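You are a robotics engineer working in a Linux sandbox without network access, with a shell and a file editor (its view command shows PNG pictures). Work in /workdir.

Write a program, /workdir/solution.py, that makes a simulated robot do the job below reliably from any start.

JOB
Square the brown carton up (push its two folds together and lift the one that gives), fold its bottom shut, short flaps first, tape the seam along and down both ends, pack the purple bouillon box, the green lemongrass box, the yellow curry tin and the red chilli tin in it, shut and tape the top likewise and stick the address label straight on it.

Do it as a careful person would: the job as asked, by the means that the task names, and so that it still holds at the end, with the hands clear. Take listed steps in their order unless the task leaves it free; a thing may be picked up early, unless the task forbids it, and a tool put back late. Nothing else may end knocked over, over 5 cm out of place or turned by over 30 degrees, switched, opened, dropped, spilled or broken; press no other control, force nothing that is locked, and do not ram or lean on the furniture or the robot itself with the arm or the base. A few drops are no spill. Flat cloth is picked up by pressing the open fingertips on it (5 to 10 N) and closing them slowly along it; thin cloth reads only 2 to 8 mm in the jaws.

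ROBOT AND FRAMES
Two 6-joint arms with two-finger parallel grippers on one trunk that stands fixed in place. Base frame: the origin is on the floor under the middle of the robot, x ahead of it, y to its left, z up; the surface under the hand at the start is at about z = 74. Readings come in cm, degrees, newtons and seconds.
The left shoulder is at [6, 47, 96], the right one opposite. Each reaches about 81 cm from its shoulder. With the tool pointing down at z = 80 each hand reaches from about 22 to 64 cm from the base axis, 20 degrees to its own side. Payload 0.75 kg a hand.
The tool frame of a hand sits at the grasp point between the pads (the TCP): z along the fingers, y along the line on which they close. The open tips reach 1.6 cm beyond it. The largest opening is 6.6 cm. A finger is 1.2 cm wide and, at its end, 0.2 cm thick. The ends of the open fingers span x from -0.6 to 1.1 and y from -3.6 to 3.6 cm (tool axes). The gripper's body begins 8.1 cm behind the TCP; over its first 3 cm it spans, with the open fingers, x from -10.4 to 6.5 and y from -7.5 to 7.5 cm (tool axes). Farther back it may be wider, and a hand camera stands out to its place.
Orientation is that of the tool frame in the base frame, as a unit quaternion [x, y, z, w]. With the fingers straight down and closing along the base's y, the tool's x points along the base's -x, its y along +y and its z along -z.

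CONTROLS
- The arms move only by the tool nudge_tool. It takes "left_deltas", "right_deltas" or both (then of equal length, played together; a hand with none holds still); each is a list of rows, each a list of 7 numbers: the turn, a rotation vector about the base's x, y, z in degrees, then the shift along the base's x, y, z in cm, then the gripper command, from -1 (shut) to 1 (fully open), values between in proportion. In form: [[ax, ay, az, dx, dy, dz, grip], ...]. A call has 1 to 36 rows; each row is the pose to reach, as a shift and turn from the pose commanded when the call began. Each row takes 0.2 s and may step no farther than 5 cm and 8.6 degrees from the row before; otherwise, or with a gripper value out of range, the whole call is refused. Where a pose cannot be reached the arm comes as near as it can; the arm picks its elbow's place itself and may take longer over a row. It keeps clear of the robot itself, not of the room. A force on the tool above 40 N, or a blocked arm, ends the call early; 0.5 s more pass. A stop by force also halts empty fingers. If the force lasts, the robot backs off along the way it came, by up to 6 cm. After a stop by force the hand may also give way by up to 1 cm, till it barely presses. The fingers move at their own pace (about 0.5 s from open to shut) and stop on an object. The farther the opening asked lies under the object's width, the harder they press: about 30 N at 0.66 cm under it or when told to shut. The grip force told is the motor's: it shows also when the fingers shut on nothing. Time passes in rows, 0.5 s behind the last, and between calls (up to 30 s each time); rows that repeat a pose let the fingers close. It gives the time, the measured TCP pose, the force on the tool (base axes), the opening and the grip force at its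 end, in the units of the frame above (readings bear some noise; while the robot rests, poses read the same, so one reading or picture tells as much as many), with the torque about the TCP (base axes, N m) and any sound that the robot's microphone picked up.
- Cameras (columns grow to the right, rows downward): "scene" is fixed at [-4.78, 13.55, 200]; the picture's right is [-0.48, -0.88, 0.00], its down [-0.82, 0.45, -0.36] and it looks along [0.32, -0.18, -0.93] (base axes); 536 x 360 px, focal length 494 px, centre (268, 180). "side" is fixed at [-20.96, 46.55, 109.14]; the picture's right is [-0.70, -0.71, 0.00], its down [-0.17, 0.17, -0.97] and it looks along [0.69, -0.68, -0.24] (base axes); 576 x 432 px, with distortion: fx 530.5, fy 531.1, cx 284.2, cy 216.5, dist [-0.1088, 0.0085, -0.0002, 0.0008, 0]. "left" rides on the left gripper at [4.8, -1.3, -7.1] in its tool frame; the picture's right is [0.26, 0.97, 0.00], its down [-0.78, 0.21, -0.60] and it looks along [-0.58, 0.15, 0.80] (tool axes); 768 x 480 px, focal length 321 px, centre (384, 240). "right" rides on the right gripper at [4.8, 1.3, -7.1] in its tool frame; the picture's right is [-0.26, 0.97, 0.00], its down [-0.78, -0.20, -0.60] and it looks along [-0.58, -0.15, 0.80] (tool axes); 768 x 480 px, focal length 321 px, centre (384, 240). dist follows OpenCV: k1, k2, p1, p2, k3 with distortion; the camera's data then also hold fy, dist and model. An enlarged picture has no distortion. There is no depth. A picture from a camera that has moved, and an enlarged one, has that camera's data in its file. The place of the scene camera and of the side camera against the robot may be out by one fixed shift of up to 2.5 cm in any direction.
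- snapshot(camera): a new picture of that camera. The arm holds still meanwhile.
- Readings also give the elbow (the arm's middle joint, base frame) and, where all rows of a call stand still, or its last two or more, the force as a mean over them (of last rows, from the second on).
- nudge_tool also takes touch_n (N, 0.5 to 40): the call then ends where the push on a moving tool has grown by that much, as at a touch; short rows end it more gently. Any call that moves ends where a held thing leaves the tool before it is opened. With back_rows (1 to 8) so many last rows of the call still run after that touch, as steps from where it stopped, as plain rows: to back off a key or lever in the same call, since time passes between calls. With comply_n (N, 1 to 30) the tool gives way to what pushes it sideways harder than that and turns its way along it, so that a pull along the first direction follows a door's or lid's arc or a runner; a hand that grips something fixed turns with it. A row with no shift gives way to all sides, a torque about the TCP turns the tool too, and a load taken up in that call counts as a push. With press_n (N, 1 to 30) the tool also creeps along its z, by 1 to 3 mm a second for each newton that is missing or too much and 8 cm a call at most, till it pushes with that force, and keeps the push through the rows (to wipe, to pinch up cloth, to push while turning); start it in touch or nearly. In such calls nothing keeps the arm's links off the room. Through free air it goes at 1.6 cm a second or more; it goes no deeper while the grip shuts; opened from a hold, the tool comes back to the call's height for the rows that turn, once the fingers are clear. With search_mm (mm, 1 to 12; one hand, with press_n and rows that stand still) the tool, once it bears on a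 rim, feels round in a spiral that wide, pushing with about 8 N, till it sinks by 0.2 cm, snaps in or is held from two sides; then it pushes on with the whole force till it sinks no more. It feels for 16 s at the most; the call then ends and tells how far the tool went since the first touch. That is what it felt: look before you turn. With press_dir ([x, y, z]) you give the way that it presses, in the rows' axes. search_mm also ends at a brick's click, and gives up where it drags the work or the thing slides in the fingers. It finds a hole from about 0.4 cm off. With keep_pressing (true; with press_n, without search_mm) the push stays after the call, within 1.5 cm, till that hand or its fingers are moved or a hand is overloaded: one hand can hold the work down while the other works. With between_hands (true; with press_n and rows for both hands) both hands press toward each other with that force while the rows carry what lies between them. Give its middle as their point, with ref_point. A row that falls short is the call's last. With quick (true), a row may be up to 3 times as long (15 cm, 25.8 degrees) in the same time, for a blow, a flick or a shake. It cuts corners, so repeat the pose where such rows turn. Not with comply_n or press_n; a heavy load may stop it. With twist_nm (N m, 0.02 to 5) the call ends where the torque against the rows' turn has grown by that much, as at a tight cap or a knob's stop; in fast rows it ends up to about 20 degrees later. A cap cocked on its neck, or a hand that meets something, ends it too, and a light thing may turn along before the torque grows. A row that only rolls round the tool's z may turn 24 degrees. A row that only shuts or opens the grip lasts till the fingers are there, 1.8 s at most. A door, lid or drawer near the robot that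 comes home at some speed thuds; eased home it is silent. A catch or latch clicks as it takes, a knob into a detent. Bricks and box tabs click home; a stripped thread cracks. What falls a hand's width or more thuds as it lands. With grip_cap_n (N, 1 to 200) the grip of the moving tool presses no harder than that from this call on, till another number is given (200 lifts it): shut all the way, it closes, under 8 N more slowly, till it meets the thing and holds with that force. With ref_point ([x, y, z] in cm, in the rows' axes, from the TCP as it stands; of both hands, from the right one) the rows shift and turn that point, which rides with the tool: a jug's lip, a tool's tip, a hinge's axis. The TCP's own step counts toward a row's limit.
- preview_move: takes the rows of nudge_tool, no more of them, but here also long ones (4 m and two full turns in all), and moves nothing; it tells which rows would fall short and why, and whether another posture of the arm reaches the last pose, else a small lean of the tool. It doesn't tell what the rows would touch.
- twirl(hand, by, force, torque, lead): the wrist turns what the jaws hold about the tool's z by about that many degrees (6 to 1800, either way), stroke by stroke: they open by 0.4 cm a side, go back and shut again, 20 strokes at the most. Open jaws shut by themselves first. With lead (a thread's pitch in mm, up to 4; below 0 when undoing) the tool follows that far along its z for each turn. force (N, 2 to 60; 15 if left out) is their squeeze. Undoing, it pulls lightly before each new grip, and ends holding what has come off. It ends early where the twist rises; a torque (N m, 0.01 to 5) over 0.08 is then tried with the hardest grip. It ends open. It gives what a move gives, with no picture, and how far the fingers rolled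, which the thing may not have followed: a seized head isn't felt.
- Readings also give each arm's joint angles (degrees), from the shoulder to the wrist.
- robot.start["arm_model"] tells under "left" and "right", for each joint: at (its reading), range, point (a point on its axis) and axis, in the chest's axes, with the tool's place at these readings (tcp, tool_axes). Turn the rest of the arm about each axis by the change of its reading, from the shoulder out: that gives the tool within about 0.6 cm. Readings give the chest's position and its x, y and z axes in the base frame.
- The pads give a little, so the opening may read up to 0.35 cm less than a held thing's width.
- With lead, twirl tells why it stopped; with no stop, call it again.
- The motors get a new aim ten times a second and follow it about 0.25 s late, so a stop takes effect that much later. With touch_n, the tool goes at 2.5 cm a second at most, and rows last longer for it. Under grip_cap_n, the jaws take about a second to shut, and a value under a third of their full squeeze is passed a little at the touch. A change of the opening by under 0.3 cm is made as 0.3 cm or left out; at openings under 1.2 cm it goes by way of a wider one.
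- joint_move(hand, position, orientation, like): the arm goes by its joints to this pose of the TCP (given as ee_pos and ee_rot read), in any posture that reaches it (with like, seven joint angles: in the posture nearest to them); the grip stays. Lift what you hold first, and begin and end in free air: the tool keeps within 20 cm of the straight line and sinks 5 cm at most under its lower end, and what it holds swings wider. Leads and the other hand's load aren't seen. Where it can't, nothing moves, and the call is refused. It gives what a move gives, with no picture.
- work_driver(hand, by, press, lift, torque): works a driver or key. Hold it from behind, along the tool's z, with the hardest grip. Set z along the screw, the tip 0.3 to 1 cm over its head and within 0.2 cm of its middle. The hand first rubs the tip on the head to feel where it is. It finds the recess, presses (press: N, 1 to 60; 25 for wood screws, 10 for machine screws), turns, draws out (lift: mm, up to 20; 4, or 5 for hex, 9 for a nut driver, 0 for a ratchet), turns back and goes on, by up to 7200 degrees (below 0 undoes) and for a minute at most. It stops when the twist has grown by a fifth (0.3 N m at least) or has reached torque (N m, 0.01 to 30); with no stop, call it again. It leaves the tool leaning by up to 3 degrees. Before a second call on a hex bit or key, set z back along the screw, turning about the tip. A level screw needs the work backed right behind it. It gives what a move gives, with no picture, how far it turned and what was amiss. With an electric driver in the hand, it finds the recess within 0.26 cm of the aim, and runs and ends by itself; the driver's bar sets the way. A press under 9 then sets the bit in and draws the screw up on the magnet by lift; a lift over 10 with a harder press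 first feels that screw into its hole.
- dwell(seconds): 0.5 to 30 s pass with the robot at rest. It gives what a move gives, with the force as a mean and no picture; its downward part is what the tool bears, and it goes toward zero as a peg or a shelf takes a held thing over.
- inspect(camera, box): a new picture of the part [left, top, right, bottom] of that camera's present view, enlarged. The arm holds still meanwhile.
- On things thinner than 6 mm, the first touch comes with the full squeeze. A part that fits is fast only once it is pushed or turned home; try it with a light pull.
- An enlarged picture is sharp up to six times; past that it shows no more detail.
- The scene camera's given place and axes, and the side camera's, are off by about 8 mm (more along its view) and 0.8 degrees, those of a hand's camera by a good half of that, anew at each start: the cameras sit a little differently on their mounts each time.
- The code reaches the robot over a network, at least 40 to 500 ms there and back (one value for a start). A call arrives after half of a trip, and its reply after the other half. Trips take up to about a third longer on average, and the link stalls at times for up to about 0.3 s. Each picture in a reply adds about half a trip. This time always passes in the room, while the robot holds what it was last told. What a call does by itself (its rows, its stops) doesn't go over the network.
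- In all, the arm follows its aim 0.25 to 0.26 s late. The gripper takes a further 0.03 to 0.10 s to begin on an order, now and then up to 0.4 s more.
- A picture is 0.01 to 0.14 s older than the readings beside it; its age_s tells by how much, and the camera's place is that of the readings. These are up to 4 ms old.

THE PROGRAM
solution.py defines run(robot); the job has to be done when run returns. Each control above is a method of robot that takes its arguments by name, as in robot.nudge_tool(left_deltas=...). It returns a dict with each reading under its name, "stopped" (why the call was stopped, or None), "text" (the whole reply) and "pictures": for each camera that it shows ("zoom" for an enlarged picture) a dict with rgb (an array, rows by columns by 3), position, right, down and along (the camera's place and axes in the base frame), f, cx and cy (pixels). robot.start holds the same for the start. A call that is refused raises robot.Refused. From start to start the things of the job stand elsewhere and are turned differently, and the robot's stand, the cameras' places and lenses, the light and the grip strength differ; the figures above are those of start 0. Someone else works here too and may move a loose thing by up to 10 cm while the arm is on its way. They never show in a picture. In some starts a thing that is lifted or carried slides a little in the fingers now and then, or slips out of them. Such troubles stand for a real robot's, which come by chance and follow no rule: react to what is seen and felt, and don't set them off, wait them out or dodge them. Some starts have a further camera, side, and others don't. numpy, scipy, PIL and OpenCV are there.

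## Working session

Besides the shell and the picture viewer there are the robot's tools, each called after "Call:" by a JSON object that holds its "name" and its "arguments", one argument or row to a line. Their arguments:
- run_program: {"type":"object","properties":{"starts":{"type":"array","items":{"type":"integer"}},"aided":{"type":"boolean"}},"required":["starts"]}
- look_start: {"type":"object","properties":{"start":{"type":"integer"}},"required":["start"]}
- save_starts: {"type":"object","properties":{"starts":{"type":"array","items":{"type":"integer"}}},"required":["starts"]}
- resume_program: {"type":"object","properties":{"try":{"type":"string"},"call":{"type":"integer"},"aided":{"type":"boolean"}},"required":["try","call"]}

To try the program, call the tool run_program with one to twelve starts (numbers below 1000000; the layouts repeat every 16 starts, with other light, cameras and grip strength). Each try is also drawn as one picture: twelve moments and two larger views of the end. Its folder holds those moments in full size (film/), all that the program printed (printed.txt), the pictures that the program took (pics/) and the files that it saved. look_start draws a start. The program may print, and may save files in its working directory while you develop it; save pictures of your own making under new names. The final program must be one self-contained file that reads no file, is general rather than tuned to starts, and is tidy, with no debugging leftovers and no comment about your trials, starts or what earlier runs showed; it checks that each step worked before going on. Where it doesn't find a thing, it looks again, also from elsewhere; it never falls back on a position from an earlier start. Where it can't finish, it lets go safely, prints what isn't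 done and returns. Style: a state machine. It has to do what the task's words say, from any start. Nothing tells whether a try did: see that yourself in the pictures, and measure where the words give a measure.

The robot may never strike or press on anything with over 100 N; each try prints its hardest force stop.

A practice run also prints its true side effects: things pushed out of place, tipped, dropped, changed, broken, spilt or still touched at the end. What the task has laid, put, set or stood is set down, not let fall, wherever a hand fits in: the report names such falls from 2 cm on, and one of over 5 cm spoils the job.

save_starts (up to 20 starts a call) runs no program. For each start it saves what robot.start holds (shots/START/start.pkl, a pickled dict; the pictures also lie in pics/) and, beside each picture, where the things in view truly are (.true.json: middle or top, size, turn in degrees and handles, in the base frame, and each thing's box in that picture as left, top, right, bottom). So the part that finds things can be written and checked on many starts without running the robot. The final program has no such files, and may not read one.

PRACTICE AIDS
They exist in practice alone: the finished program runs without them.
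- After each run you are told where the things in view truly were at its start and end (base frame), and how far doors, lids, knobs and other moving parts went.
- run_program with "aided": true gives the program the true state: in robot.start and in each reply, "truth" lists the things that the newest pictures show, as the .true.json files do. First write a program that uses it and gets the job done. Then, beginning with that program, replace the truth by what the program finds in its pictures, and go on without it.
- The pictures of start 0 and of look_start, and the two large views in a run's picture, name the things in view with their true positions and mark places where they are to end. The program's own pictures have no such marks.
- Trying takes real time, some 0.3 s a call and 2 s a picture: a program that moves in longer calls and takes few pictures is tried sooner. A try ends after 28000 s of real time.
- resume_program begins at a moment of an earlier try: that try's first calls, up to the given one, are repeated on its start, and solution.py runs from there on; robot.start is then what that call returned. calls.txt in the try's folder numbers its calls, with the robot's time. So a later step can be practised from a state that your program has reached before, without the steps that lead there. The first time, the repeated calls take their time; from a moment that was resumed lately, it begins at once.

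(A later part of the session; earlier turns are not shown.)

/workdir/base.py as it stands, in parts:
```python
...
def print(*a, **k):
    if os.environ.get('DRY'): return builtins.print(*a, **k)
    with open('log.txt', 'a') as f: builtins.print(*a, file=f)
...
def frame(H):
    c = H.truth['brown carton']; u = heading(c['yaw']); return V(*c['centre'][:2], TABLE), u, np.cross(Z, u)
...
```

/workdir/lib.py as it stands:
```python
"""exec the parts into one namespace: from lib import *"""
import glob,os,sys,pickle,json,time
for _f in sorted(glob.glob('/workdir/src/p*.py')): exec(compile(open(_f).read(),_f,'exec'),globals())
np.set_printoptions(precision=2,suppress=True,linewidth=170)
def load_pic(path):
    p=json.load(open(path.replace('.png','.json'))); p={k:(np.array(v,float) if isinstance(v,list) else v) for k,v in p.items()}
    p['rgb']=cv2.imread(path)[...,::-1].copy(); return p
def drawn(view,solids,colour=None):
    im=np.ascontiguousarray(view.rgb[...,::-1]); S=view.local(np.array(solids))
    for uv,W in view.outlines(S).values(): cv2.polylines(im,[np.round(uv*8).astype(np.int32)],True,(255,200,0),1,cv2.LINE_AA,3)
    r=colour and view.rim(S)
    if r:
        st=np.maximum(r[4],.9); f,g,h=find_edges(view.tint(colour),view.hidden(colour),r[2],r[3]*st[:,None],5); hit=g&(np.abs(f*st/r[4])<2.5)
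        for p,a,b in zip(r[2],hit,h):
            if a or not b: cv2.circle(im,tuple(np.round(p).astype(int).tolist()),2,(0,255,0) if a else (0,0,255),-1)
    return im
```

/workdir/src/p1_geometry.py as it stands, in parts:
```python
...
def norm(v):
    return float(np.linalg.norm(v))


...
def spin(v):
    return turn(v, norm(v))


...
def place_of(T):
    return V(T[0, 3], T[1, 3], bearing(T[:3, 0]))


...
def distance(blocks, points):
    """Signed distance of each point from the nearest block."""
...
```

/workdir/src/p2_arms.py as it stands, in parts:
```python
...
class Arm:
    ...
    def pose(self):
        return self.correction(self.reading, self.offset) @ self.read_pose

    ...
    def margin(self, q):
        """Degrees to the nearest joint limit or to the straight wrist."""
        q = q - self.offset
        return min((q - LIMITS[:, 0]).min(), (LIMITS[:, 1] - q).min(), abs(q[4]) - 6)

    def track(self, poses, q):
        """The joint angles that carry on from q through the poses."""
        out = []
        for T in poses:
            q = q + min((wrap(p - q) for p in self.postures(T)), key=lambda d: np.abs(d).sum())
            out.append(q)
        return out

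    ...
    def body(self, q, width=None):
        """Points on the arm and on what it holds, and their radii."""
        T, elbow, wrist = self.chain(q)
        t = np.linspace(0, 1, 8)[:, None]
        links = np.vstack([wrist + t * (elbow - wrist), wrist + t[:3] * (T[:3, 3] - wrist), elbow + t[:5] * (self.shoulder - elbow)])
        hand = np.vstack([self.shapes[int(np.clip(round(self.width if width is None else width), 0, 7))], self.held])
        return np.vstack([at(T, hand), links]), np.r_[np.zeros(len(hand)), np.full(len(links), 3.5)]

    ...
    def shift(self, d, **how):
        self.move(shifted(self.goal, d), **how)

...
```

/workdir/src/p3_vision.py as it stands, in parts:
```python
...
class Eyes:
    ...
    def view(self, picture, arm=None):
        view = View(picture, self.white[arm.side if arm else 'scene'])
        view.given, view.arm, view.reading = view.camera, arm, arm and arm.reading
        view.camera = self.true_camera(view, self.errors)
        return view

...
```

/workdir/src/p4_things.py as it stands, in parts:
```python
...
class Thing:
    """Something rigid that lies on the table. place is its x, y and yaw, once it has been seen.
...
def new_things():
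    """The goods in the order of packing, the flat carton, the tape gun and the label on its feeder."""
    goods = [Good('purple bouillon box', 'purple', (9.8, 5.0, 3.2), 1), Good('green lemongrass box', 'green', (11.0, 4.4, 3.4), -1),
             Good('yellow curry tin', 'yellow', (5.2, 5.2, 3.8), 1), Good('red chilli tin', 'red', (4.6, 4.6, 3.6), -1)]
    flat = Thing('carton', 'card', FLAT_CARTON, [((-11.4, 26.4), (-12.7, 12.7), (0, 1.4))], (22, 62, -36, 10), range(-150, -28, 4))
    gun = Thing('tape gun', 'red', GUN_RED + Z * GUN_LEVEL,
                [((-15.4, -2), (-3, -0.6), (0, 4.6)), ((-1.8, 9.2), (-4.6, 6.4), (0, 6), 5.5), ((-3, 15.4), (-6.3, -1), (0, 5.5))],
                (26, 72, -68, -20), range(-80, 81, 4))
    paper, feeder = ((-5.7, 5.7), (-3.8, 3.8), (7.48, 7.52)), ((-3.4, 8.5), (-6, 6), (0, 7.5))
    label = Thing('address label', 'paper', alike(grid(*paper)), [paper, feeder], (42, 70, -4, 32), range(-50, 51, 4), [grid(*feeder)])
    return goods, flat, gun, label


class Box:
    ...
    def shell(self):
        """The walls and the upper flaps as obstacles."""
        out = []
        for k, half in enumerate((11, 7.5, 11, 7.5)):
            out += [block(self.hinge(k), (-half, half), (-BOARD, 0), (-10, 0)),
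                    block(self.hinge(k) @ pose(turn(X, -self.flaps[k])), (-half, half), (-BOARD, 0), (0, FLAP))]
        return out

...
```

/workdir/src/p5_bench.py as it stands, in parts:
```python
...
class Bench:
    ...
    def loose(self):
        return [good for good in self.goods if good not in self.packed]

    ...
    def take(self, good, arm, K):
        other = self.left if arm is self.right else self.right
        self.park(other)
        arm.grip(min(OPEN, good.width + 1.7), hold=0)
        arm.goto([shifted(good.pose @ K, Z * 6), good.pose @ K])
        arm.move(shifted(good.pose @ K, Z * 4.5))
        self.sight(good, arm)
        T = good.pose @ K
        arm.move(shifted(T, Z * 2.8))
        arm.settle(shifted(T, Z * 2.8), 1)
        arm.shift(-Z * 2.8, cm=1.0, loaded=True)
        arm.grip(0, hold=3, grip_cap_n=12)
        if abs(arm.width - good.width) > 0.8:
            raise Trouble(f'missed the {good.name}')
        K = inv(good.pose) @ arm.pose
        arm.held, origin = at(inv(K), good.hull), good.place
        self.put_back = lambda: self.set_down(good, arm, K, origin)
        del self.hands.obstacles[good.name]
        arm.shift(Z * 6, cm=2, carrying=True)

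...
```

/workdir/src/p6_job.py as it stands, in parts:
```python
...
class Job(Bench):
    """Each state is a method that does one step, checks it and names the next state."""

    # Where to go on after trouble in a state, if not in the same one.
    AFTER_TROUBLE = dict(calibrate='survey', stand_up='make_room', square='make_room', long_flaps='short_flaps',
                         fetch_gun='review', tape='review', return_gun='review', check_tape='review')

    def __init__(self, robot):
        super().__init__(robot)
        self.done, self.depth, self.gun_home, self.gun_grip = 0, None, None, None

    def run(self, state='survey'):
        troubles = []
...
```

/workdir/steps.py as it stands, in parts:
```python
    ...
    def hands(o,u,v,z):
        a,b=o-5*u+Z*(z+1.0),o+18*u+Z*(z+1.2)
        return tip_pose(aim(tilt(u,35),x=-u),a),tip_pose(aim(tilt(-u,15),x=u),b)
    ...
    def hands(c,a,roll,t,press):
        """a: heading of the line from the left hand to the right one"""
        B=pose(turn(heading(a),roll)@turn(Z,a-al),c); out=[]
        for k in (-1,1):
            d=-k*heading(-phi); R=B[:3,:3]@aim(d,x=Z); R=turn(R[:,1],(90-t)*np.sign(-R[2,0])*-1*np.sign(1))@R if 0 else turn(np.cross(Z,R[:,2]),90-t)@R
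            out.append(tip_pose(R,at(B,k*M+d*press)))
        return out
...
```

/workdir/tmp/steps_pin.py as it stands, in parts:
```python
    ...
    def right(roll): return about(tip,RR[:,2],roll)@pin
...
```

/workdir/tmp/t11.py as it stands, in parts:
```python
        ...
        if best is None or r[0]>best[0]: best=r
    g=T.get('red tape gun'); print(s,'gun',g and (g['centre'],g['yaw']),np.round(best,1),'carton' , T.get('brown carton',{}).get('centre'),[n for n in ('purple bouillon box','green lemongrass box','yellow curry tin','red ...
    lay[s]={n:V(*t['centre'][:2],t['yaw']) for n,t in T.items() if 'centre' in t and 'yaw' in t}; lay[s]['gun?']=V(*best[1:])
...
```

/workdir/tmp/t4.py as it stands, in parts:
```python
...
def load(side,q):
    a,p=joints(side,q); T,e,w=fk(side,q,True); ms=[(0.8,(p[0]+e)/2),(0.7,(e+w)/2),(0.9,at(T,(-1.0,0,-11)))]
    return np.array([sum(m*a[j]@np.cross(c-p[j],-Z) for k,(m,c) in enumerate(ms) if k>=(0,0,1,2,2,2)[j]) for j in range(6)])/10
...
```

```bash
            return tip_pose(aim(heading(pointing), -Z), at(back, -9 * X + 11 * along + (0.4 + off) * out + Z * (TUBE - 9)))
        left.grip(0, hold=0)
        left.goto([shifted(post(0, 8), Z * 6), post(0, 6)] + [post(a) for a in range(0, 140, 20)])
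        left.move([post(0, 6), post(0, 1)])
        self.box, first = Box((0, 0, -45), 88, False), 0
        for _ in range(3):
            left.move([post(a) for a in np.linspace(first, 152, 12)], cm=2, hold=5, loaded=True)
            left.move([post(a) for a in np.linspace(152, 85, 6)[1:]] + [post(80, 3)], loaded=True)
            first = 80
        left.move(post(80, 8))
        down = on_table(*self.work) @ pose(p=(-2, 7.68, 0))
        self.hands.move({left: shifted(left.goal, V(-3, 14, 4)), right: [shifted(held(down), Z * 5), held(down)]}, cm=1.5, loaded=True)
        right.grip(4)
        right.shift(Z * 8, loaded=True)
        self.box = Box(self.work, 88, False)
        self.note(self.box)
        self.park(left, right)
        self.see_box()
        if abs(self.box.state[3] - 90) > 9:
            raise Trouble('the carton is not square')
        self.done = 1
        return 'short_flaps'

    # Folding

    def pinch_flap(self, arm, k, x, leans, goal=None, angles=()):
        """Take hold of a flap in a way that lets the hand carry the carton to a goal and turn the flap to the angles.
        Gives the tool's pose in the hinge's frame as a function of the flap's angle."""
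        hinge, a0 = self.box.hinge(k), self.box.flaps[k]
        then = hinge if goal is None else on_table(*goal) @ inv(self.box.pose) @ hinge
        path = lambda how: ([hinge @ flap_pinch(a0, *how, r, x) for r in (10.5, 5.3)]
                            + [then @ flap_pinch(a, *how, 5.3, x) for a in (a0, *angles)])
        how = arm.choose([(camera, lean) for camera in (1, -1) for lean in leans], path)
        arm.grip(5, hold=0)
        arm.goto(path(how))
        self.see_box(arm)
        arm.move(self.box.hinge(k) @ flap_pinch(self.box.flaps[k], *how, 5.3, x), cm=1.5)
        arm.grip(0)
        if arm.width < 0.06:
            raise Trouble('missed the flap')
        return lambda a, r=5.3: flap_pinch(a, *how, r, x)

    def centre_box(self):
        """Slide the carton by its front flap to where both hands can work on it."""
        box, arm = self.box, self.right
        if norm(box.state[:2] - self.work[:2]) < 1.5 and abs(wrap(box.state[2] - self.work[2])) < 5:
            return
        pinch = self.pinch_flap(arm, FRONT, 3, (-30, -15, 0, 15, 30), self.work)
        start, K = box.pose, inv(box.pose) @ arm.goal
        arm.move([blend(start, on_table(*self.work), t) @ K for t in np.linspace(0, 1, 7)[1:]], cm=2, loaded=True)
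        box.state[:3] = self.work
        arm.grip(3)
        arm.move(box.hinge(FRONT) @ pinch(box.flaps[FRONT], 12), loaded=True)
        self.see_box(arm)

    def short_flaps(self):
        """Fold each short flap right round to its wall, so that it stays level; the other hand steadies the carton."""
        left, right = self.hands.arms
        box = self.box
        self.see_box(unsure=range(4))
        self.centre_box()
        if box.flaps[RIGHT] < 8:
            pinch = self.pinch_flap(right, RIGHT, 0, (0,), angles=(50,))
            hinge = box.hinge(RIGHT)
            right.move([hinge @ pinch(a) for a in (17, 34, 50)], deg=6, hold=2, loaded=True)
            right.move([hinge @ pinch(a) for a in (35, 20)], hold=0, loaded=True)
            right.grip(OPEN, hold=0)
            right.move(shifted(hinge @ pinch(10), Z * 4.5), loaded=True)
            box.flaps[RIGHT] = 20
            self.see_box(right, unsure=[RIGHT])
        self.hands.move({}, {left: OPEN, right: OPEN}, hold=0)
        ready = lambda camera, first, out: [fingertip(on_flap(first, r, 1.2, -1.5 * camera), camera, out) for r in (10.5, 5.6)]
        stop = lambda camera, off: fingertip(V(-1.5 * camera, -0.45 - off, -1.2), camera, 35)
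        first = {k: np.clip(box.flaps[k] - 8, -10, 60) for k in (LEFT, RIGHT)}
        paths = {(right, RIGHT): lambda c: ready(c, first[RIGHT], 20) + [T for _, T, _ in tuck(c, first[RIGHT], 20)],
                 (left, LEFT): lambda c: [stop(c, 5), stop(c, 0)] + [T for _, T, _ in tuck(c, first[LEFT], 35)]}
        camera = {}
        for (arm, k), path in paths.items():
            placed = lambda c: [box.hinge(k) @ T for T in path(c)]
            camera[k] = arm.choose((1, -1), placed)
            arm.goto(placed(camera[k]))
        self.see_box(left, right)
        self.hands.move({left: [box.hinge(LEFT) @ stop(camera[LEFT], off) for off in (2, 0)],
                         right: box.hinge(RIGHT) @ ready(camera[RIGHT], first[RIGHT], 20)[1]}, cm=1.5)
        way_back = {}
        for arm, k, out in ((right, RIGHT, 20), (left, LEFT, 35)):
            if arm is left:
                box.flaps[RIGHT] = 150
                self.see_box(left, needed=False)
                left.move([box.hinge(k) @ T for T in (stop(camera[k], 1.5), ready(camera[k], first[k], out)[1])], loaded=True)
            rows = [(a, box.hinge(k) @ T, width) for a, T, width in tuck(camera[k], first[k], out)]
            _, poses, widths = zip(*rows + rows[-1:] * 4)
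            arm.play(poses, widths, loaded=True)
            rows = [row[1:] for row in rows[::-1] if row[0] >= 88]
            way_back[arm] = rows + [(shifted(rows[-1][0], Z * z), OPEN) for z in (2, 4, 6, 8, 10)]
        self.hands.play({arm: [T for T, _ in rows] for arm, rows in way_back.items()},
                        {arm: [w for _, w in rows] for arm, rows in way_back.items()}, loaded=True)
        box.flaps[[LEFT, RIGHT]] = 87
        self.hands.move({left: shifted(left.goal, -7 * box.hinge(LEFT)[:3, 1]), right: shifted(right.goal, -5 * box.hinge(RIGHT)[:3, 1])})
        self.see_box(left, right, unsure=(LEFT, RIGHT))
        if box.flaps[[LEFT, RIGHT]].min() < 72:
            raise Trouble('a short flap has sprung back')
        return 'long_flaps'

    def long_flaps(self):
        """The left hand holds the back flap while the right one shuts the front flap; then it shuts its own and holds both down."""
        left, right = self.hands.arms
        box = self.box

        def front(a, off=0.1):
            p = on_flap(a, np.interp(a, (50, 90), (5.5, 5.3)), off, 1.5) + give(a, 2.2)
            return box.hinge(FRONT) @ fingertip(p, -1, np.interp(a, (50, 90), (22, 28)))

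        def back(a, roll, width, r=5.3, ahead=0.0, off=0.0):
            R = aim(tilt(-X, 45), X)
            return box.hinge(BACK) @ tip_pose(turn(X, -roll) @ R, on_flap(a, r, off, 5) + Y * ahead, -np.sign(R[1, 1]) * width / 2)
        self.hands.move({}, {left: 5, right: OPEN}, hold=0)
        a, b = min(box.flaps[FRONT], 45), min(box.flaps[BACK], 45)
        right.goto([front(a, 4), front(a), front(45), front(90)])
        around = lambda: back(b, b, 0, off=-BOARD / 2)
        left.goto([around() @ pose(p=-6.5 * Z), around(), back(70, 70, 0), back(90, 0, 4.5)])
        self.see_box(left, right)
        a, b = min(box.flaps[FRONT], 45), min(box.flaps[BACK], 45)
        self.hands.move({left: around(), right: front(a, 1.5)}, cm=1.5)
        left.grip(0)
        if left.width < 0.06:
            raise Trouble('missed the back flap')
        left.move(back(2, 2, BOARD), loaded=True)
        right.move([front(x) for x in np.r_[np.arange(a, 88, 15), 90, 96]], cm=0.8, loaded=True)
        left.move([back(x, x, BOARD, ahead=x / 66) for x in np.linspace(0, 70, 5)[1:]], deg=6, loaded=True)
        rows = [(back(70 + 3 * k, 70 - 7 * k, min(4.5, 0.3 + 0.6 * k), ahead=1 + 0.6 * min(k, 3)), min(4.5, 0.3 + 0.6 * k)) for k in range(1, 11)]
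        rows += [(back(x, 0, 4.5, r, ahead), 4.5) for x, r, ahead in ((108, 5.3, 2), (115, 5.8, 1.3), (120, 6, 1), (120, 6, 1), (120, 6, 1))]
        left.play(*zip(*rows), loaded=True)
        right.shift(Z * 10 - 3 * box.pose[:3, 1], loaded=True)
        box.flaps[:] = 90
        self.note(box)
        self.park(right)
        self.see_box(left, unsure=(FRONT, BACK))
        if box.flaps[[FRONT, BACK]].min() < 80:
            raise Trouble('a long flap is not shut')
        self.done = 5 if box.upright else 2
        return 'fetch_gun'

    # Taping

    def gun_lift(self, home):
        """From the grip on the lying gun's handle: up, half round so that the camera is below, and tilted out."""
        arm, box = self.right, self.box
        grip, R = home[:3, 3], home[:3, :3]
        radial = unit((grip - arm.shoulder) * (1, 1, 0))
        above, aside = arm.shoulder + radial * 38 + Z * 21, at(box.pose, (21, -4, box.top + 24))
        path = [pose(R, grip + (above - grip) * (1 - cosd(a), 1 - cosd(a), sind(a))) for a in (20, 40, 60, 90)]
        total = (box.state[2] - 90 - bearing(R[:, 0])) % 360 - 360 * (np.cross(radial, R[:, 0])[2] < 0)
        path += [pose(turn(Z, total * k / 4) @ R, above + (aside - above) * k / 8) for k in range(1, 5)]
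        return path + [pose(box.pose[:3, :3] @ aim(tilt(Y, 65), -Y), aside)]

    def fetch_gun(self):
        """Lift the gun by its handle, so that it hangs nose down, and measure how it hangs."""
        arm, gun = self.right, self.gun
        self.locate([gun], [arm])
        grip = lambda twist: gun.pose @ pose(aim(-Z, heading(twist)), (-11.4, -1.8, GUN_LEVEL + 0.1))
        path = lambda twist: [shifted(grip(twist), Z * 9), grip(twist)] + self.gun_lift(grip(twist))
        twist = max(range(-16, 17, 2), key=lambda twist: min(arm.plan(path(twist))[0], 4) - abs(twist) / 10)
        arm.grip(OPEN, hold=0)
        arm.goto(path(twist))
        self.sight(gun, arm)
        arm.move(grip(twist), cm=1.5)
        arm.grip(0, grip_cap_n=200)
        if not 1.4 < arm.width < 3:
            raise Trouble('missed the gun\'s handle')
        self.gun_home, self.put_back = grip(twist), self.lay_gun
        self.gun_grip = pose(aim(V(0.8, 0, -0.6), X), (-11.4, -1.8, -0.4))
        arm.move(self.gun_lift(self.gun_home), deg=8, loaded=True, carrying=True)
        del self.hands.obstacles[gun.name]
        for wide in (True, False):
            arm.move(self.with_gun(18, -1, -5), cm=2.5, deg=4, hold=3, loaded=True, carrying=True)
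            self.see_gun(wide)
        return 'tape'

    def with_gun(self, x, z, lean):
        return self.box.pose @ pose(p=Z * self.box.top) @ gun_pose(x, z, lean) @ self.gun_grip

    def see_gun(self, wide):
        """Fit the gun's pose in the hand; it swivels about the line between the pads."""
        tool, G = self.right.pose, inv(self.gun_grip)
        views = [self.eyes.hand(self.left), self.eyes.scene(at(tool @ G, GUN_TAPE), 8)]
        model = lambda x: at(tool @ nudged(x, np.zeros(3)) @ G, GUN_TAPE)
        start = likeliest(views, 'tape', model, [V(0, 0, 0, 0, a, 0) for a in (sorted(range(-24, 25, 2), key=abs) if wide else [0])])
        fit = Fit(views, 'tape', model, start, (0.6, 0.3, 0.6, 1.5, 3, 1.5), 16)
        if fit.share < 0.4 or fit.count < 25:
            raise Trouble('cannot see how the gun hangs')
        self.gun_grip = inv(nudged(fit.x, np.zeros(3)) @ G)

    def tape(self):
        """Roll the tape up the right wall, along the seam and down the left wall, then tip the blade into it."""
        left, right = self.hands.arms
        top = self.box.pose @ pose(p=Z * self.box.top)
        right.move(self.with_gun(15.5, -4.5, -10), cm=1.5, hold=2, loaded=True, carrying=True)
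        sag = Z * right.lag[2]

        def roll(*waypoints, **how):
            right.move([shifted(self.with_gun(*w), sag) for w in waypoints], loaded=True, carrying=True, **how)
        roll((12.3, -4.8, -10), (10.3, -4.8, -10), cm=1, hold=2)
        roll((10.3, -0.6, -10), (9.8, -0.2, -10), (8, -0.2, -3), (1, -0.2, 0), cm=0.6)
        brace = lambda y, z: top @ tip_pose(aim(tilt(V(0.45, -1, 0), 52), -Z), V(-4, y, z))
        left.shift(Z * 7, cm=1.5, loaded=True)
        left.move([shifted(left.goal, top[:3, :3] @ V(-3, 6, 1)), brace(12, 5), brace(5.8, 2)], 0)
        left.move(brace(6.8, -3.5), cm=1, loaded=True)
        roll((-9.5, -0.2, 0), cm=0.8)
        roll(*[(-9.7 - lean / 104, 0.2, lean) for lean in (13, 26, 39, 52)], cm=2, deg=4)
        roll((-12.8, 0.5, 52), (-13, -0.7, 52), (-10.3, -1.5, 52), (-9.8, -2.7, 52), (-9.3, -4, 52), cm=0.6, deg=3)
        for lean in (40, 30, 22):
            roll((-9.3, -4.3, lean), cm=0.7, deg=3)
            if 'snap' in self.hands.heard:
                break
        roll((-15, -3, 30), (-18, 5, 25), cm=1.5)
        left.move([brace(8, 4), brace(16, 6)], loaded=True)
        return 'return_gun'

    def lay_gun(self):
        """Set the gun's nose on the table where it lay, and lower the handle."""
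        arm, home = self.right, self.gun_home
        if arm.width < 1.4:
            raise Trouble('the gun has slipped from the hand')
        x = at(inv(self.box.pose), at(arm.pose @ inv(self.gun_grip), ROLLER))[0]
        out = min(4, 46 - norm((home[:3, 3] - arm.shoulder)[:2]))
        lay = [shifted(home, home[:3, 0] * s + Z * (z - 3)) for s, z in
               ((out, 31), (out, 25.5), (out - 6.3, 22.6), (out - 11.7, 18.5), ((out - 11.7) / 2, 13), (0, 6.8), (0, 3.2))]
        over = [self.with_gun(max(x, -12), 5, 10), self.with_gun(16, 5, 0)]
        arm.move(over + self.gun_lift(home)[-2:2:-1] + lay[:1], deg=8, loaded=True, carrying=True)
        arm.move(lay[1:], cm=1.5, loaded=True, carrying=True)
        arm.grip(OPEN)
        arm.shift(Z * 11, loaded=True)
        self.gun.place = place_of(home @ pose(np.diag([1, -1, -1]), (11.4, -1.8, 0)))
        self.note(self.gun)

    def return_gun(self):
        self.park(self.left)
        self.put_back = None
        self.lay_gun()
        self.park(self.right)
        self.locate([self.gun], [self.right])
        return 'check_tape'

    def check_tape(self):
        box = self.box
        self.see_box()
        seam = at(box.pose, [(x, y, box.top) for x in np.arange(-10.5, 11, 0.5) for y in (-0.7, 0.7)])
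        shares = [coverage(self.eyes.scene(box.points), 'tape', seam)]
        for arm in self.hands.arms:
            end = at(box.pose, [(-11.35 * arm.sign, y, box.top - z) for z in (0.8, 1.6, 2.4, 3.2) for y in (-0.7, 0.7)])
            sides = [box.pose[:3, :3] @ V(-x * arm.sign, y, 14) for x in (11, 16) for y in (-6, 0, 6)]
            shares.append(coverage(self.peek(arm, end.mean(0), sides), 'tape', end))
            self.park(arm)
        if None in shares or min(shares) < 0.85:
            raise Trouble('the tape does not cover the seam and both ends')
        self.done = 6 if box.upright else 3
        return 'stick_label' if box.upright else 'turn_over'

    def review(self):
        """After trouble with the taping: fold again if the flaps have opened, else hold the carton for another strip."""
        box, left = self.box, self.left
        self.see_box(unsure=(FRONT, BACK))
        if box.flaps[[FRONT, BACK]].min() < 75:
            return 'long_flaps'
        press = lambda z: box.pose @ tip_pose(aim(tilt(X, 45), -X), V(-5, 0, box.top + z))
        left.grip(4.5, hold=0)
        left.goto([press(5), press(-3)])
        left.move(press(-3), cm=1, loaded=True)
        return 'fetch_gun'

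    # Turning over and packing

    def turn_over(self):
        """Clasp two opposite edges, roll the carton over about the line between the hands and set it down."""
        box, corner = self.box, V(11.35 - 3.3 * sind(40), 3.3 * cosd(40) - 7.85, 0)
        self.see_box()

        def clasp(arm, middle, line, roll, pitch, press):
            B = pose(turn(heading(line), roll) @ turn(Z, line - bearing(corner)), middle)
            inward = arm.sign * heading(-40)
            R = B[:3, :3] @ aim(inward, Z)
            return tip_pose(turn(np.cross(Z, R[:, 2]), 90 - pitch) @ R, at(B, -arm.sign * corner + inward * press))

        def legs(way):
            a, b, c = at(box.pose, Z * 11.5), V(43, -8, TABLE + 23), V(*self.work[:2], TABLE + 6.4)
            line, last = box.state[2] + bearing(corner), self.work[2] + bearing(corner)
            return [[(a + Z * 5, line, 0, 50, -5.5), (a, line, 0, 50, -4.5)], [(a, line, 0, 50, 1.3)],
                    [(a + Z * 5, line, 0, 50, 1.3), (b, -85, 0, 90, 1.6)], [(b, -85, way * r, 90, 1.6) for r in range(30, 181, 30)],
                    [(c + Z * 7, last, 180, 50, 1.3), (c, last, 180, 50, 1.3)],
                    [(c, last, 180, 50, -1), (c + Z * 2, last, 180, 48, -4.5), (c + Z * 8, last, 180, 48, -7)]]
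        path = lambda arm, way: [clasp(arm, *x) for leg in legs(way) for x in leg]
        way = max((1, -1), key=lambda way: min(arm.plan(path(arm, way))[0] for arm in self.hands.arms))
        self.hands.move({}, {arm: OPEN for arm in self.hands.arms}, hold=0)
        for arm in self.hands.arms:
            arm.goto(path(arm, way))
        self.see_box(*self.hands.arms)
        for k, (leg, cm) in enumerate(zip(legs(way), (2, 1, 2, 2, 1.5, 1.5))):
            self.hands.move({arm: [clasp(arm, *x) for x in leg] for arm in self.hands.arms}, cm=cm, deg=6, loaded=k > 0)
        self.box = Box(self.work + (0, 0, 2 * bearing(corner)), 90, True)
        self.note(self.box)
        return 'open_top'

    def open_top(self):
        """Bend the long flaps outward, so that the hand fits in."""
        left, right = self.hands.arms
        box = self.box
        self.park(left, right)
        self.see_box(unsure=range(4))
        self.centre_box()
        pinches = {right: (FRONT, self.pinch_flap(right, FRONT, 3, (-30, -15, 0, 15, 30), angles=(-55,))),
                   left: (BACK, self.pinch_flap(left, BACK, 5, (45,), angles=(-55,)))}
        flare = lambda angles, r=5.3, **how: self.hands.move(
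            {arm: [box.hinge(k) @ shifted(pinch(a, r), Y * min(0, a + 20) / 15 * (arm is left)) for a in angles]
             for arm, (k, pinch) in pinches.items()}, loaded=True, **how)
        flare((-20, -37, -55), deg=5, hold=6)
        flare((-37, -24))
        self.hands.move({}, {left: 4, right: 4}, loaded=True)
        flare((-24,), 12.5)
        box.flaps[[FRONT, BACK]] = -24
        self.note(box)
        self.park(left, right)
        self.see_box()
        if box.flaps[[FRONT, BACK]].max() > -14:
            raise Trouble('the top does not stay open')
        return 'pack'

    def packing_path(self, good, K, facing, roll):
        """Tool poses down into the carton: the boxes lie side by side in its middle, clear of the short flaps' swing,
        and each tin stands on a box. The hand rolls to reach a side while its body stays between the flaps."""
        under = next((g for g in self.packed if g.row == good.row), None) if good.round else None
        x, y = at(inv(self.box.pose), under.pose[:3, 3])[:2] * (1, good.row) if under else (0, 3.25)
        path = []
        for z, share in ((19.5 - good.level, 0), (8, 0), (4, 1), (0, 1)):
            T = pose(turn(X, roll * good.row * share) @ turn(Z, facing - bearing(K[:3, 0])))
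            foot = V(np.clip(x, -0.5, 0.5), np.clip(y, 3, 4) * good.row * share, good.level + z - at(T, good.hull)[:, 2].min())
            path.append(self.box.pose @ shifted(T, foot) @ K)
        return path

    def pack(self):
        arm, box, good = self.right, self.box, self.loose[0]
        self.park(self.left, self.right)
        self.see_box()
        if self.find_inside(good, arm, glance=True):
            return 'pack' if self.loose else 'short_flaps'
        self.locate(self.loose, self.hands.arms)
        grasps = list(self.packing_grasps(good, good.place))
        if not grasps:
            self.bring_in_reach(good)
            return 'pack'
        K = arm.choose(grasps, lambda K: [good.pose @ K])
        self.take(good, arm, K)
        good.level = self.floor_for(good)

        def worth(how):
            path = self.packing_path(good, K, *how)
            hand = np.vstack([at(T, arm.shapes[round(good.width + 1)]) for T in dense(path, 1.5)])
            return min(distance(box.shell(), hand).min(), 1.5) - how[1] / 40 + min(arm.plan(path)[0], 5)
        try:
            how = max([(facing, roll) for facing in (0, 180) for roll in range(4, 21, 2)], key=worth)
            arm.goto(self.packing_path(good, K, *how))
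            self.check_grip(good, arm)
            self.see_box(arm)
            path = self.packing_path(good, K, *how)
            arm.move(path[0])
            arm.settle(path[0], 1)
            path = [shifted(T, arm.lag) for T in path]
            arm.move(path[1], cm=2, carrying=True)
            arm.move(path[2:], cm=1.2, loaded=True, carrying=True)
        finally:
            good.level = 0.0
        self.release(good, arm)
        arm.move(path[2::-1], cm=2, loaded=True)
        if not self.find_inside(good, arm):
            raise Trouble(f'the {good.name} is not in the carton')
        return 'pack' if self.loose else 'short_flaps'

    def floor_for(self, good):
        return 2 * BOARD + sum(g.height for g in self.packed if g.row == good.row)

    def find_inside(self, good, arm, glance=False):
        """Look into the carton for a good; one that is found there counts as packed."""
        x, y = self.box.state[:2]
        target = V(x, y, TABLE + 3)
        view = self.eyes.scene(self.box.points) if glance else self.peek(arm, target, [Z * 31 + heading(a) * 2 for a in (0, 180)])
        good.level = self.floor_for(good)
        place = good.seek(view, (x - 10, x + 10, y - 10, y + 10))
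        if place is None or (np.abs(at(inv(self.box.pose), V(*place[:2], 0))[:2]) > (10, 6.5)).any():
            good.level = 0.0
            return False
        good.place = place
        good.fit([view], place)
        self.hands.obstacles.pop(good.name, None)
        self.packed.append(good)
        self.done = 3 if self.loose else 4
        return True

    # The label

    def stick_label(self):
        """Draw the label off its feeder, lay it along the back flap and dab it down with the other hand."""
        left, right = self.hands.arms
        box, label = self.box, self.label
        self.see_box()
        self.locate([label], self.hands.arms)
        flat_hand = aim(tilt(X, 65), -Y)
        end = lambda x, z=0.0: label.pose @ tip_pose(flat_hand, V(x - 5.7, 0, 7.5 + z))
        left.grip(3.5, hold=0)
        left.goto([end(-5, 3), end(-3), end(1.3), end(-8, 15)])
        self.sight(label, left)
        left.move(end(-2.5))
        left.settle(end(-2.5), 1)
        left.shift(label.pose[:3, 0] * 3.8, cm=1)
        left.grip(0)
        left.move([end(-2, 1.5), end(-6, 6), end(-8, 15)], cm=0.9, loaded=True)
        top = lambda: box.pose @ pose(p=(0, 3, box.top))
        lay = lambda x, z: top() @ tip_pose(flat_hand, V(x, 0, z))
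        dab = lambda x, z: top() @ tip_pose(aim(tilt(V(-1, 1, 0), 25), -Y), V(x, 0, z))
        right.grip(0, hold=0)
        right.goto([dab(11, 9), dab(3, 0), dab(-4, 0)])
        left.held = grid((-4, 4), (-7, 7), (2, 12), 3)
        left.goto([lay(-2.5, 13), lay(-4.4, 0.6)])
        self.see_box(right, needed=False)
        left.move(lay(-2.5, 11))
        left.move([lay(-2.5, 6.3), lay(-3.5, 4), lay(-4.4, 0.6)], cm=0.8, loaded=True)
        left.held = np.zeros((0, 3))
        right.move([dab(3.8, 3), dab(3.8, -0.6), dab(3.8, -0.6), dab(3.8, 1.5), dab(0, 1.5), dab(0, -0.6)], cm=1.2, loaded=True)
        left.grip(0.8)
        left.move(lay(-8, 1.2), cm=0.5, loaded=True)
        left.move(lay(-14, 6))
        for x in (-2.5, -4.6):
            right.move([shifted(right.goal, Z * 2.1), dab(x, 1.5), dab(x, -0.6)], cm=1.2, loaded=True)
        right.shift(Z * 8, loaded=True)
        self.park(left, right)
        return 'check_label'

    def check_label(self):
        box, label = self.box, self.label
        self.see_box()
        label.level = box.top - 7.5
        if not label.fit([self.eyes.scene(box.points)], place_of(box.pose @ pose(p=3 * Y)), 2.0, 25):
            raise Trouble('the label is not on the carton')
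        if abs(wrap(label.place[2] - box.state[2])) > 6:
            raise Trouble('the label is askew')
        self.done = 7
        return None


def run(robot):
    Job(robot).run()
E
python3 - <<'E'
s=open('/workdir/src/p3_vision.py').read()
s=s.replace("""        self.errors = np.zeros(33)
        self.overview = self.view(pictures['scene'])
        self.doubt = np.diag(np.r_[[1.8] * 3, [0.6] * 3, ([2.0] * 6 + [0.3, 0.3, 0.5] + [0.4] * 3) * 2, 5, 5, 5] ** 2)
""","""        self.forget()
        self.overview = self.view(pictures['scene'])

    def forget(self):
        self.errors = np.zeros(33)
        self.doubt = np.diag(np.r_[[1.8] * 3, [0.6] * 3, ([2.0] * 6 + [0.3, 0.3, 0.5] + [0.4] * 3) * 2, 5, 5, 5] ** 2)
""")
open('/workdir/src/p3_vision.py','w').write(s)
E
cat dry.py | head -50
```

```text
"""kinematic dry run: python3 dry.py START[@time] [file]"""
import os, sys, pickle, json, glob, runpy, numpy as np
sys.path.insert(0,'/workdir'); os.environ['DRY']='1'
from base import *
class Refused(Exception): pass
class Mock:
    Refused=Refused
    def __init__(s,n,t=None):
        s.load(n)
        if t:
            st=saved_state(float(t)); s.r=dict(st['last'],pictures=s.start['pictures'])
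            s.r['truth']=list(st['seen'].values()); s.state=st; s.cmd=dict(st['cmd']); s.start=dict(s.r)
            s.q={h:np.delete(np.array(s.r[h+'_joint angles'],float),2) for h in SIDES}
    def load(s,n):
        s.start=pickle.load(open(f'/workdir/shots/{n}/start.pkl','rb'))
        T={}
        for f in glob.glob(f'/workdir/shots/{n}/pics/*.true.json'):
            for t in json.load(open(f))['things']: T[t['name']]=t
        s.start['truth']=list(T.values()); s.r=dict(s.start); s.n=0
        s.cmd={h:pose(Rot.from_quat(s.r[h+'_ee_rot']).as_matrix(),s.r[h+'_ee_pos']) for h in SIDES}
        s.q={h:np.delete(np.array(s.r[h+'_joint angles'],float),2) for h in SIDES}
    def put(s,h,T,g=None):
        s.cmd[h]=T; low=at(T,hand_points(h,s.r[h+'_grip_width']))[:,2].min(); T=shifted(T,Z*max(0,74-low))
        s.r[h+'_ee_pos']=T[:3,3].tolist(); s.r[h+'_ee_rot']=Rot.from_matrix(T[:3,:3]).as_quat().tolist(); s.r[h+'_joint angles']=np.insert(s.q[h],2,0).tolist()
        if g is not None: s.r[h+'_grip_width']=3.3*(g+1)
    def reply(s): s.n+=1; return dict(s.r,stopped=None,text='')
    def nudge_tool(s,**k):
        for h in SIDES:
            rows=k.get(h+'_deltas')
            if not rows: continue
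            C=s.cmd[h]; worst=99
            for r in rows:
                T=pose(from_rotvec(r[:3])@C[:3,:3],C[:3,3]+r[3:6]); f=follow(h,[T],s.q[h])
                if not f: worst=-999
                else: worst=min(worst,f[0][0]); s.q[h]=f[0][1][0]
                P=at(T,hand_points(h,6.6))
                if ((P[:,0]<19.5)&(P[:,2]<85.5)).any(): worst=min(worst,-555)
            if worst<2: print('  DRY call',s.n+1,h,'margin',round(worst),s.q[h].round(0),T[:3,3])
            s.put(h,T,rows[-1][6])
        return s.reply()
    def joint_move(s,hand,position,orientation,like=None):
        T=pose(Rot.from_quat(orientation).as_matrix(),position); c=[q for q in ik(hand,T) if margin(q)>0]
        if not c: print('  DRY call',s.n+1,hand,'swing impossible',position)
        else: s.q[hand]=min(c,key=lambda q:np.abs(q-(np.delete(like,2) if like else s.q[hand])).sum())
        s.put(hand,T); return s.reply()
    def snapshot(s,camera): return dict(s.reply(),pictures={camera:s.start['pictures'].get(camera)})
    def inspect(s,camera,box): return dict(s.reply(),pictures={'zoom':s.start['pictures'].get(camera)})
    def dwell(s,**k): return s.reply()
if __name__=="__main__":
    import base
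```

```bash
cd /workdir && cat > dry.py <<'E'
"""kinematic dry run with stubbed vision: python3 dry.py [-v] layouts..."""
import sys, inspect as _i; sys.path.insert(0,'/workdir')
import lib; from lib import *
LAY=pickle.load(open('/workdir/tmp/lay.pkl','rb'))
FLAT={9:(48,-12,-102),10:(33,-17,-61),14:(46,-15,-107)}; GUN={12:(44,-52,-5),13:(42,-56,5),8:(49.6,-33.4,8),1:(44,-50,-12)}
class Refused(Exception): pass
def where():
    return [f.function+':'+str(f.lineno) for f in _i.stack(0) if 'p5_' in f.filename or 'p6_' in f.filename][:1]
class Mock:
    Refused=Refused
    def __init__(s,n):
        s.start=pickle.load(open(f'/workdir/shots/{n}/start.pkl','rb')); s.r={k:v for k,v in s.start.items() if k!='pictures'}; s.n=s.t=s.pics=0; s.notes={}
        s.cmd={h:pose(Rotation.from_quat(s.r[h+'_ee_rot']).as_matrix(),s.r[h+'_ee_pos']) for h in ('left','right')}
        s.q={h:np.delete(np.array(s.r[h+'_joint angles'],float),2) for h in s.cmd}
    def note(s,what,val):
        k=(where()[0],what); s.notes[k]=min(s.notes.get(k,99),val)
    def put(s,h,T,g=None):
        s.cmd[h]=T; s.r[h+'_ee_pos']=T[:3,3].tolist(); s.r[h+'_ee_rot']=Rotation.from_matrix(T[:3,:3]).as_quat().tolist(); s.r[h+'_joint angles']=np.insert(s.q[h],2,0).tolist()
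        if g is not None:
            w=3.3*(g+1)
            if w<0.05:
                F={f.function:f for f in _i.stack(0)}; G=[f.frame.f_locals['good'] for n,f in F.items() if n in('take','set_down','pack')]
                w=G[0].width if G else 2.2 if h=='right' and {'fetch_gun','tape','lay_gun'}&set(F) else 0.2
            s.r[h+'_grip_width']=w
    def reply(s): s.n+=1; return dict(s.r,stopped=None,text='snap')
    def nudge_tool(s,**k):
        H=s.job.hands; C=dict(s.cmd); n=len(k.get('left_deltas') or k['right_deltas']); s.t+=0.2*n+0.9
        for i in range(n):
            for a in H.arms:
                h=a.side; rows=k.get(h+'_deltas')
                if not rows: continue
                r=rows[i]; T=pose(spin(V(*r[:3]))@C[h][:3,:3],C[h][:3,3]+r[3:6]); g=gap(T,s.cmd[h]); assert g[0]<=5 and g[1]<=8.6,g
                q=a.track([T],s.q[h])[0]; m=a.margin(q); s.q[h]=q; s.put(h,T,r[6])
                if m<3: s.note(h+' margin q%d'%np.argmin(np.r_[np.minimum(q-LIMITS[:,0],LIMITS[:,1]-q),abs(q[4])-6]),m)
                P,R=a.body(q,s.r[h+'_grip_width'])
                if h=='right' and s.job.put_back==s.job.lay_gun and where()[0].startswith('tape'): P,R=np.vstack([P,at(T@inv(s.job.gun_grip),GUN_TAPE).reshape(-1,3)]),np.r_[R,np.zeros(72)]
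                for name,b in list(H.obstacles.items())+[('keepout',FURNITURE[1:])]:
                    d=(distance(b,P)-R).min()
                    if name not in('carton','unseen') and d<0.3 and not(name=='tape gun' and 'gun' in where()[0]) and not(name=='address label' and 'stick' in where()[0]) and not where()[0].startswith(('take','release','set_down')): s.note(h+' near '+name,d)
            (P,R),(Q,S)=(a.body(s.q[a.side],s.r[a.side+'_grip_width']) for a in H.arms); d=(np.linalg.norm(P[:,None]-Q,axis=2)-R[:,None]-S).min()
            if d<2: s.note('hands apart',d)
        if 'pack' in where()[0] and s.job.box:
            d=distance(s.job.box.shell(),H.right.body(s.q['right'],s.r['right_grip_width'])[0][:-len(H.right.held)-16 or None]).min()
            if d<0.6: s.note('shell '+s.job.loose[0].name[:6],d)
        return s.reply()
    def joint_move(s,hand,position,orientation,like):
        q=np.delete(like,2); s.t+=1.5+np.abs(q-s.q[hand]).max()/45; s.q[hand]=q; s.put(hand,pose(Rotation.from_quat(orientation).as_matrix(),position)); return s.reply()
    def dwell(s,seconds): s.t+=seconds; return s.reply()
class Pic:
    def __init__(s,arm): s.arm=arm
def dry(n):
    rb=Mock(n); L=LAY[n]; J=rb.job=Job(rb); W={g.name:L[g.name] for g in J.goods}
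    W['carton']=V(*FLAT[n]) if n in FLAT else L['brown carton']; W['tape gun']=V(*GUN[n]) if n in GUN else L['gun?']; W['address label']=L['address label']+(0,0,90); W['address label'][2]=(W['address label'][2]+90)%180-90
    def pic(arm=None): rb.pics+=1; return Pic(arm)
    J.eyes.hand=pic; J.eyes.scene=lambda *a: pic(); J.eyes.calibrate=lambda *a: True; J.see_gun=lambda w: None; lib.coverage=lambda *a: 1.0; Box.fit=lambda *a,**k: True
    def seek(t,view,region=None):
        if region: return place_of(J.box.pose@pose(p=(0,3.3*t.row,0))) if view.arm else None
        return (W[t.name] if t.place is None or t is J.flat else t.place).copy()
    def fit(t,views,place,*a): t.place=V(*place); return True
    Thing.seek,Thing.fit=seek,fit; ev=[]; sp=J.scoop_place; mg=J.move_good
    def scoop(): r=sp(); J.target=r[0]; return r
    def moved(g,arm,K,p): ev.append(f'{g.name.split()[1][:4]}{arm.side[0].upper()}{g.place[:2].round().astype(int)}>{p[:2].round().astype(int)}'); mg(g,arm,K,p)
    def feel(a,d,most):
        if 'make_room' in where()[0]: ev.append(f'drag{W["carton"].round().astype(int)}>{J.target.round().astype(int)}'); W['carton']=J.target
        a.shift(d*1.0); return a.pose
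    J.scoop_place,J.move_good,Arm.feel=scoop,moved,feel; Arm.learn=lambda *a: None
    for a in J.hands.arms: a.slack*=0
    t0=time.time(); state='survey'; k=0
    try:
        while state and k<60: last=state; state=getattr(J,state)(); k+=1
    except Trouble as e: ev.append(f'TROUBLE in {last}: {e} '+str([f'{f.name}:{f.lineno}' for f in __import__('traceback').extract_tb(e.__traceback__)][1:]))
    return f'{n} cpu {time.time()-t0:.0f} calls {rb.n} sim {rb.t:.0f} pics {rb.pics} '+' '.join(ev),{k:round(float(v),1) for k,v in rb.notes.items()}
if __name__=='__main__':
    from multiprocessing import Pool
    ns=[int(a) for a in sys.argv[1:]] or range(16); allnotes={}
    for n,(line,notes) in zip(ns,Pool(min(8,os.cpu_count())).map(dry,ns,1) if len(ns)>1 else map(dry,ns)):
        print(line)
        for k,v in notes.items(): allnotes.setdefault(k,[]).append((v,n))
    for k,v in allnotes.items(): print('  ',*k,len(v),sorted(v)[:3])
E
nproc; export OMP_NUM_THREADS=1 OPENBLAS_NUM_THREADS=1; time python3 dry.py 8
```

```text
2Traceback (most recent call last):
  File "/workdir/dry.py", line 76, in <module>
    for n,(line,notes) in zip(ns,Pool(min(8,os.cpu_count())).map(dry,ns,1) if len(ns)>1 else map(dry,ns)):
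                          ~~~^^^^^^^^^^^^^^^^^^^^^^^^^^^^^^^^^^^^^^^^^^^^^^^^^^^^^^^^^^^^^^^^^^^^^^^^^^^^
  File "/workdir/dry.py", line 70, in dry
    while state and k<60: last=state; state=getattr(J,state)(); k+=1
                                            ~~~~~~~~~~~~~~~~^^
  File "/workdir/src/p6_job.py", line 145, in make_room
    place, needed = self.scoop_place()
                    ~~~~~~~~~~~~~~~~^^
  File "/workdir/dry.py", line 61, in scoop
    def scoop(): r=sp(); J.target=r[0]; return r
                   ~~^^
  File "/workdir/src/p6_job.py", line 133, in scoop_place
    blocks = [b for p in way[1:] * (cost > 0) for b in self.flat.blocks(p)] + [block(T, (2, 22), (-28, -12), (0, 5))]
                         ~~~~~~~~^~~~~~~~~~~~
TypeError: can't multiply sequence by non-int of type 'numpy.bool'

real	0m1.063s
user	0m0.861s
sys	0m0.063s
```

```bash
cd /workdir && sed -i 's/for p in way\[1:\] \* (cost > 0) for b in self.flat.blocks(p)\]/for p in way[1:] if cost > 0 for b in self.flat.blocks(p)]/' src/p6_job.py; export OMP_NUM_THREADS=1 OPENBLAS_NUM_THREADS=1; time python3 dry.py 8 2>&1 | tail -20
```

```text
8 cpu 3 calls 143 sim 386 pics 66 TROUBLE in turn_over: out of the left arm's reach ['turn_over:513', 'goto:211']
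   stand_up:181 right near keepout 1 [(-0.1, 8)]
   stand_up:183 right near keepout 1 [(0.3, 8)]
   square:229 right margin q2 1 [(-4.1, 8)]
   square:231 right margin q2 1 [(-9.7, 8)]
   short_flaps:313 left margin q2 1 [(2.2, 8)]
   short_flaps:316 right margin q2 1 [(1.8, 8)]
   long_flaps:334 right margin q2 1 [(1.8, 8)]
   long_flaps:347 hands apart 1 [(1.2, 8)]
   long_flaps:350 hands apart 1 [(1.5, 8)]
   roll:419 right margin q2 1 [(-5.2, 8)]
   lay_gun:447 right margin q2 1 [(-2.7, 8)]
real	0m3.915s
user	0m3.846s
sys	0m0.052s
```

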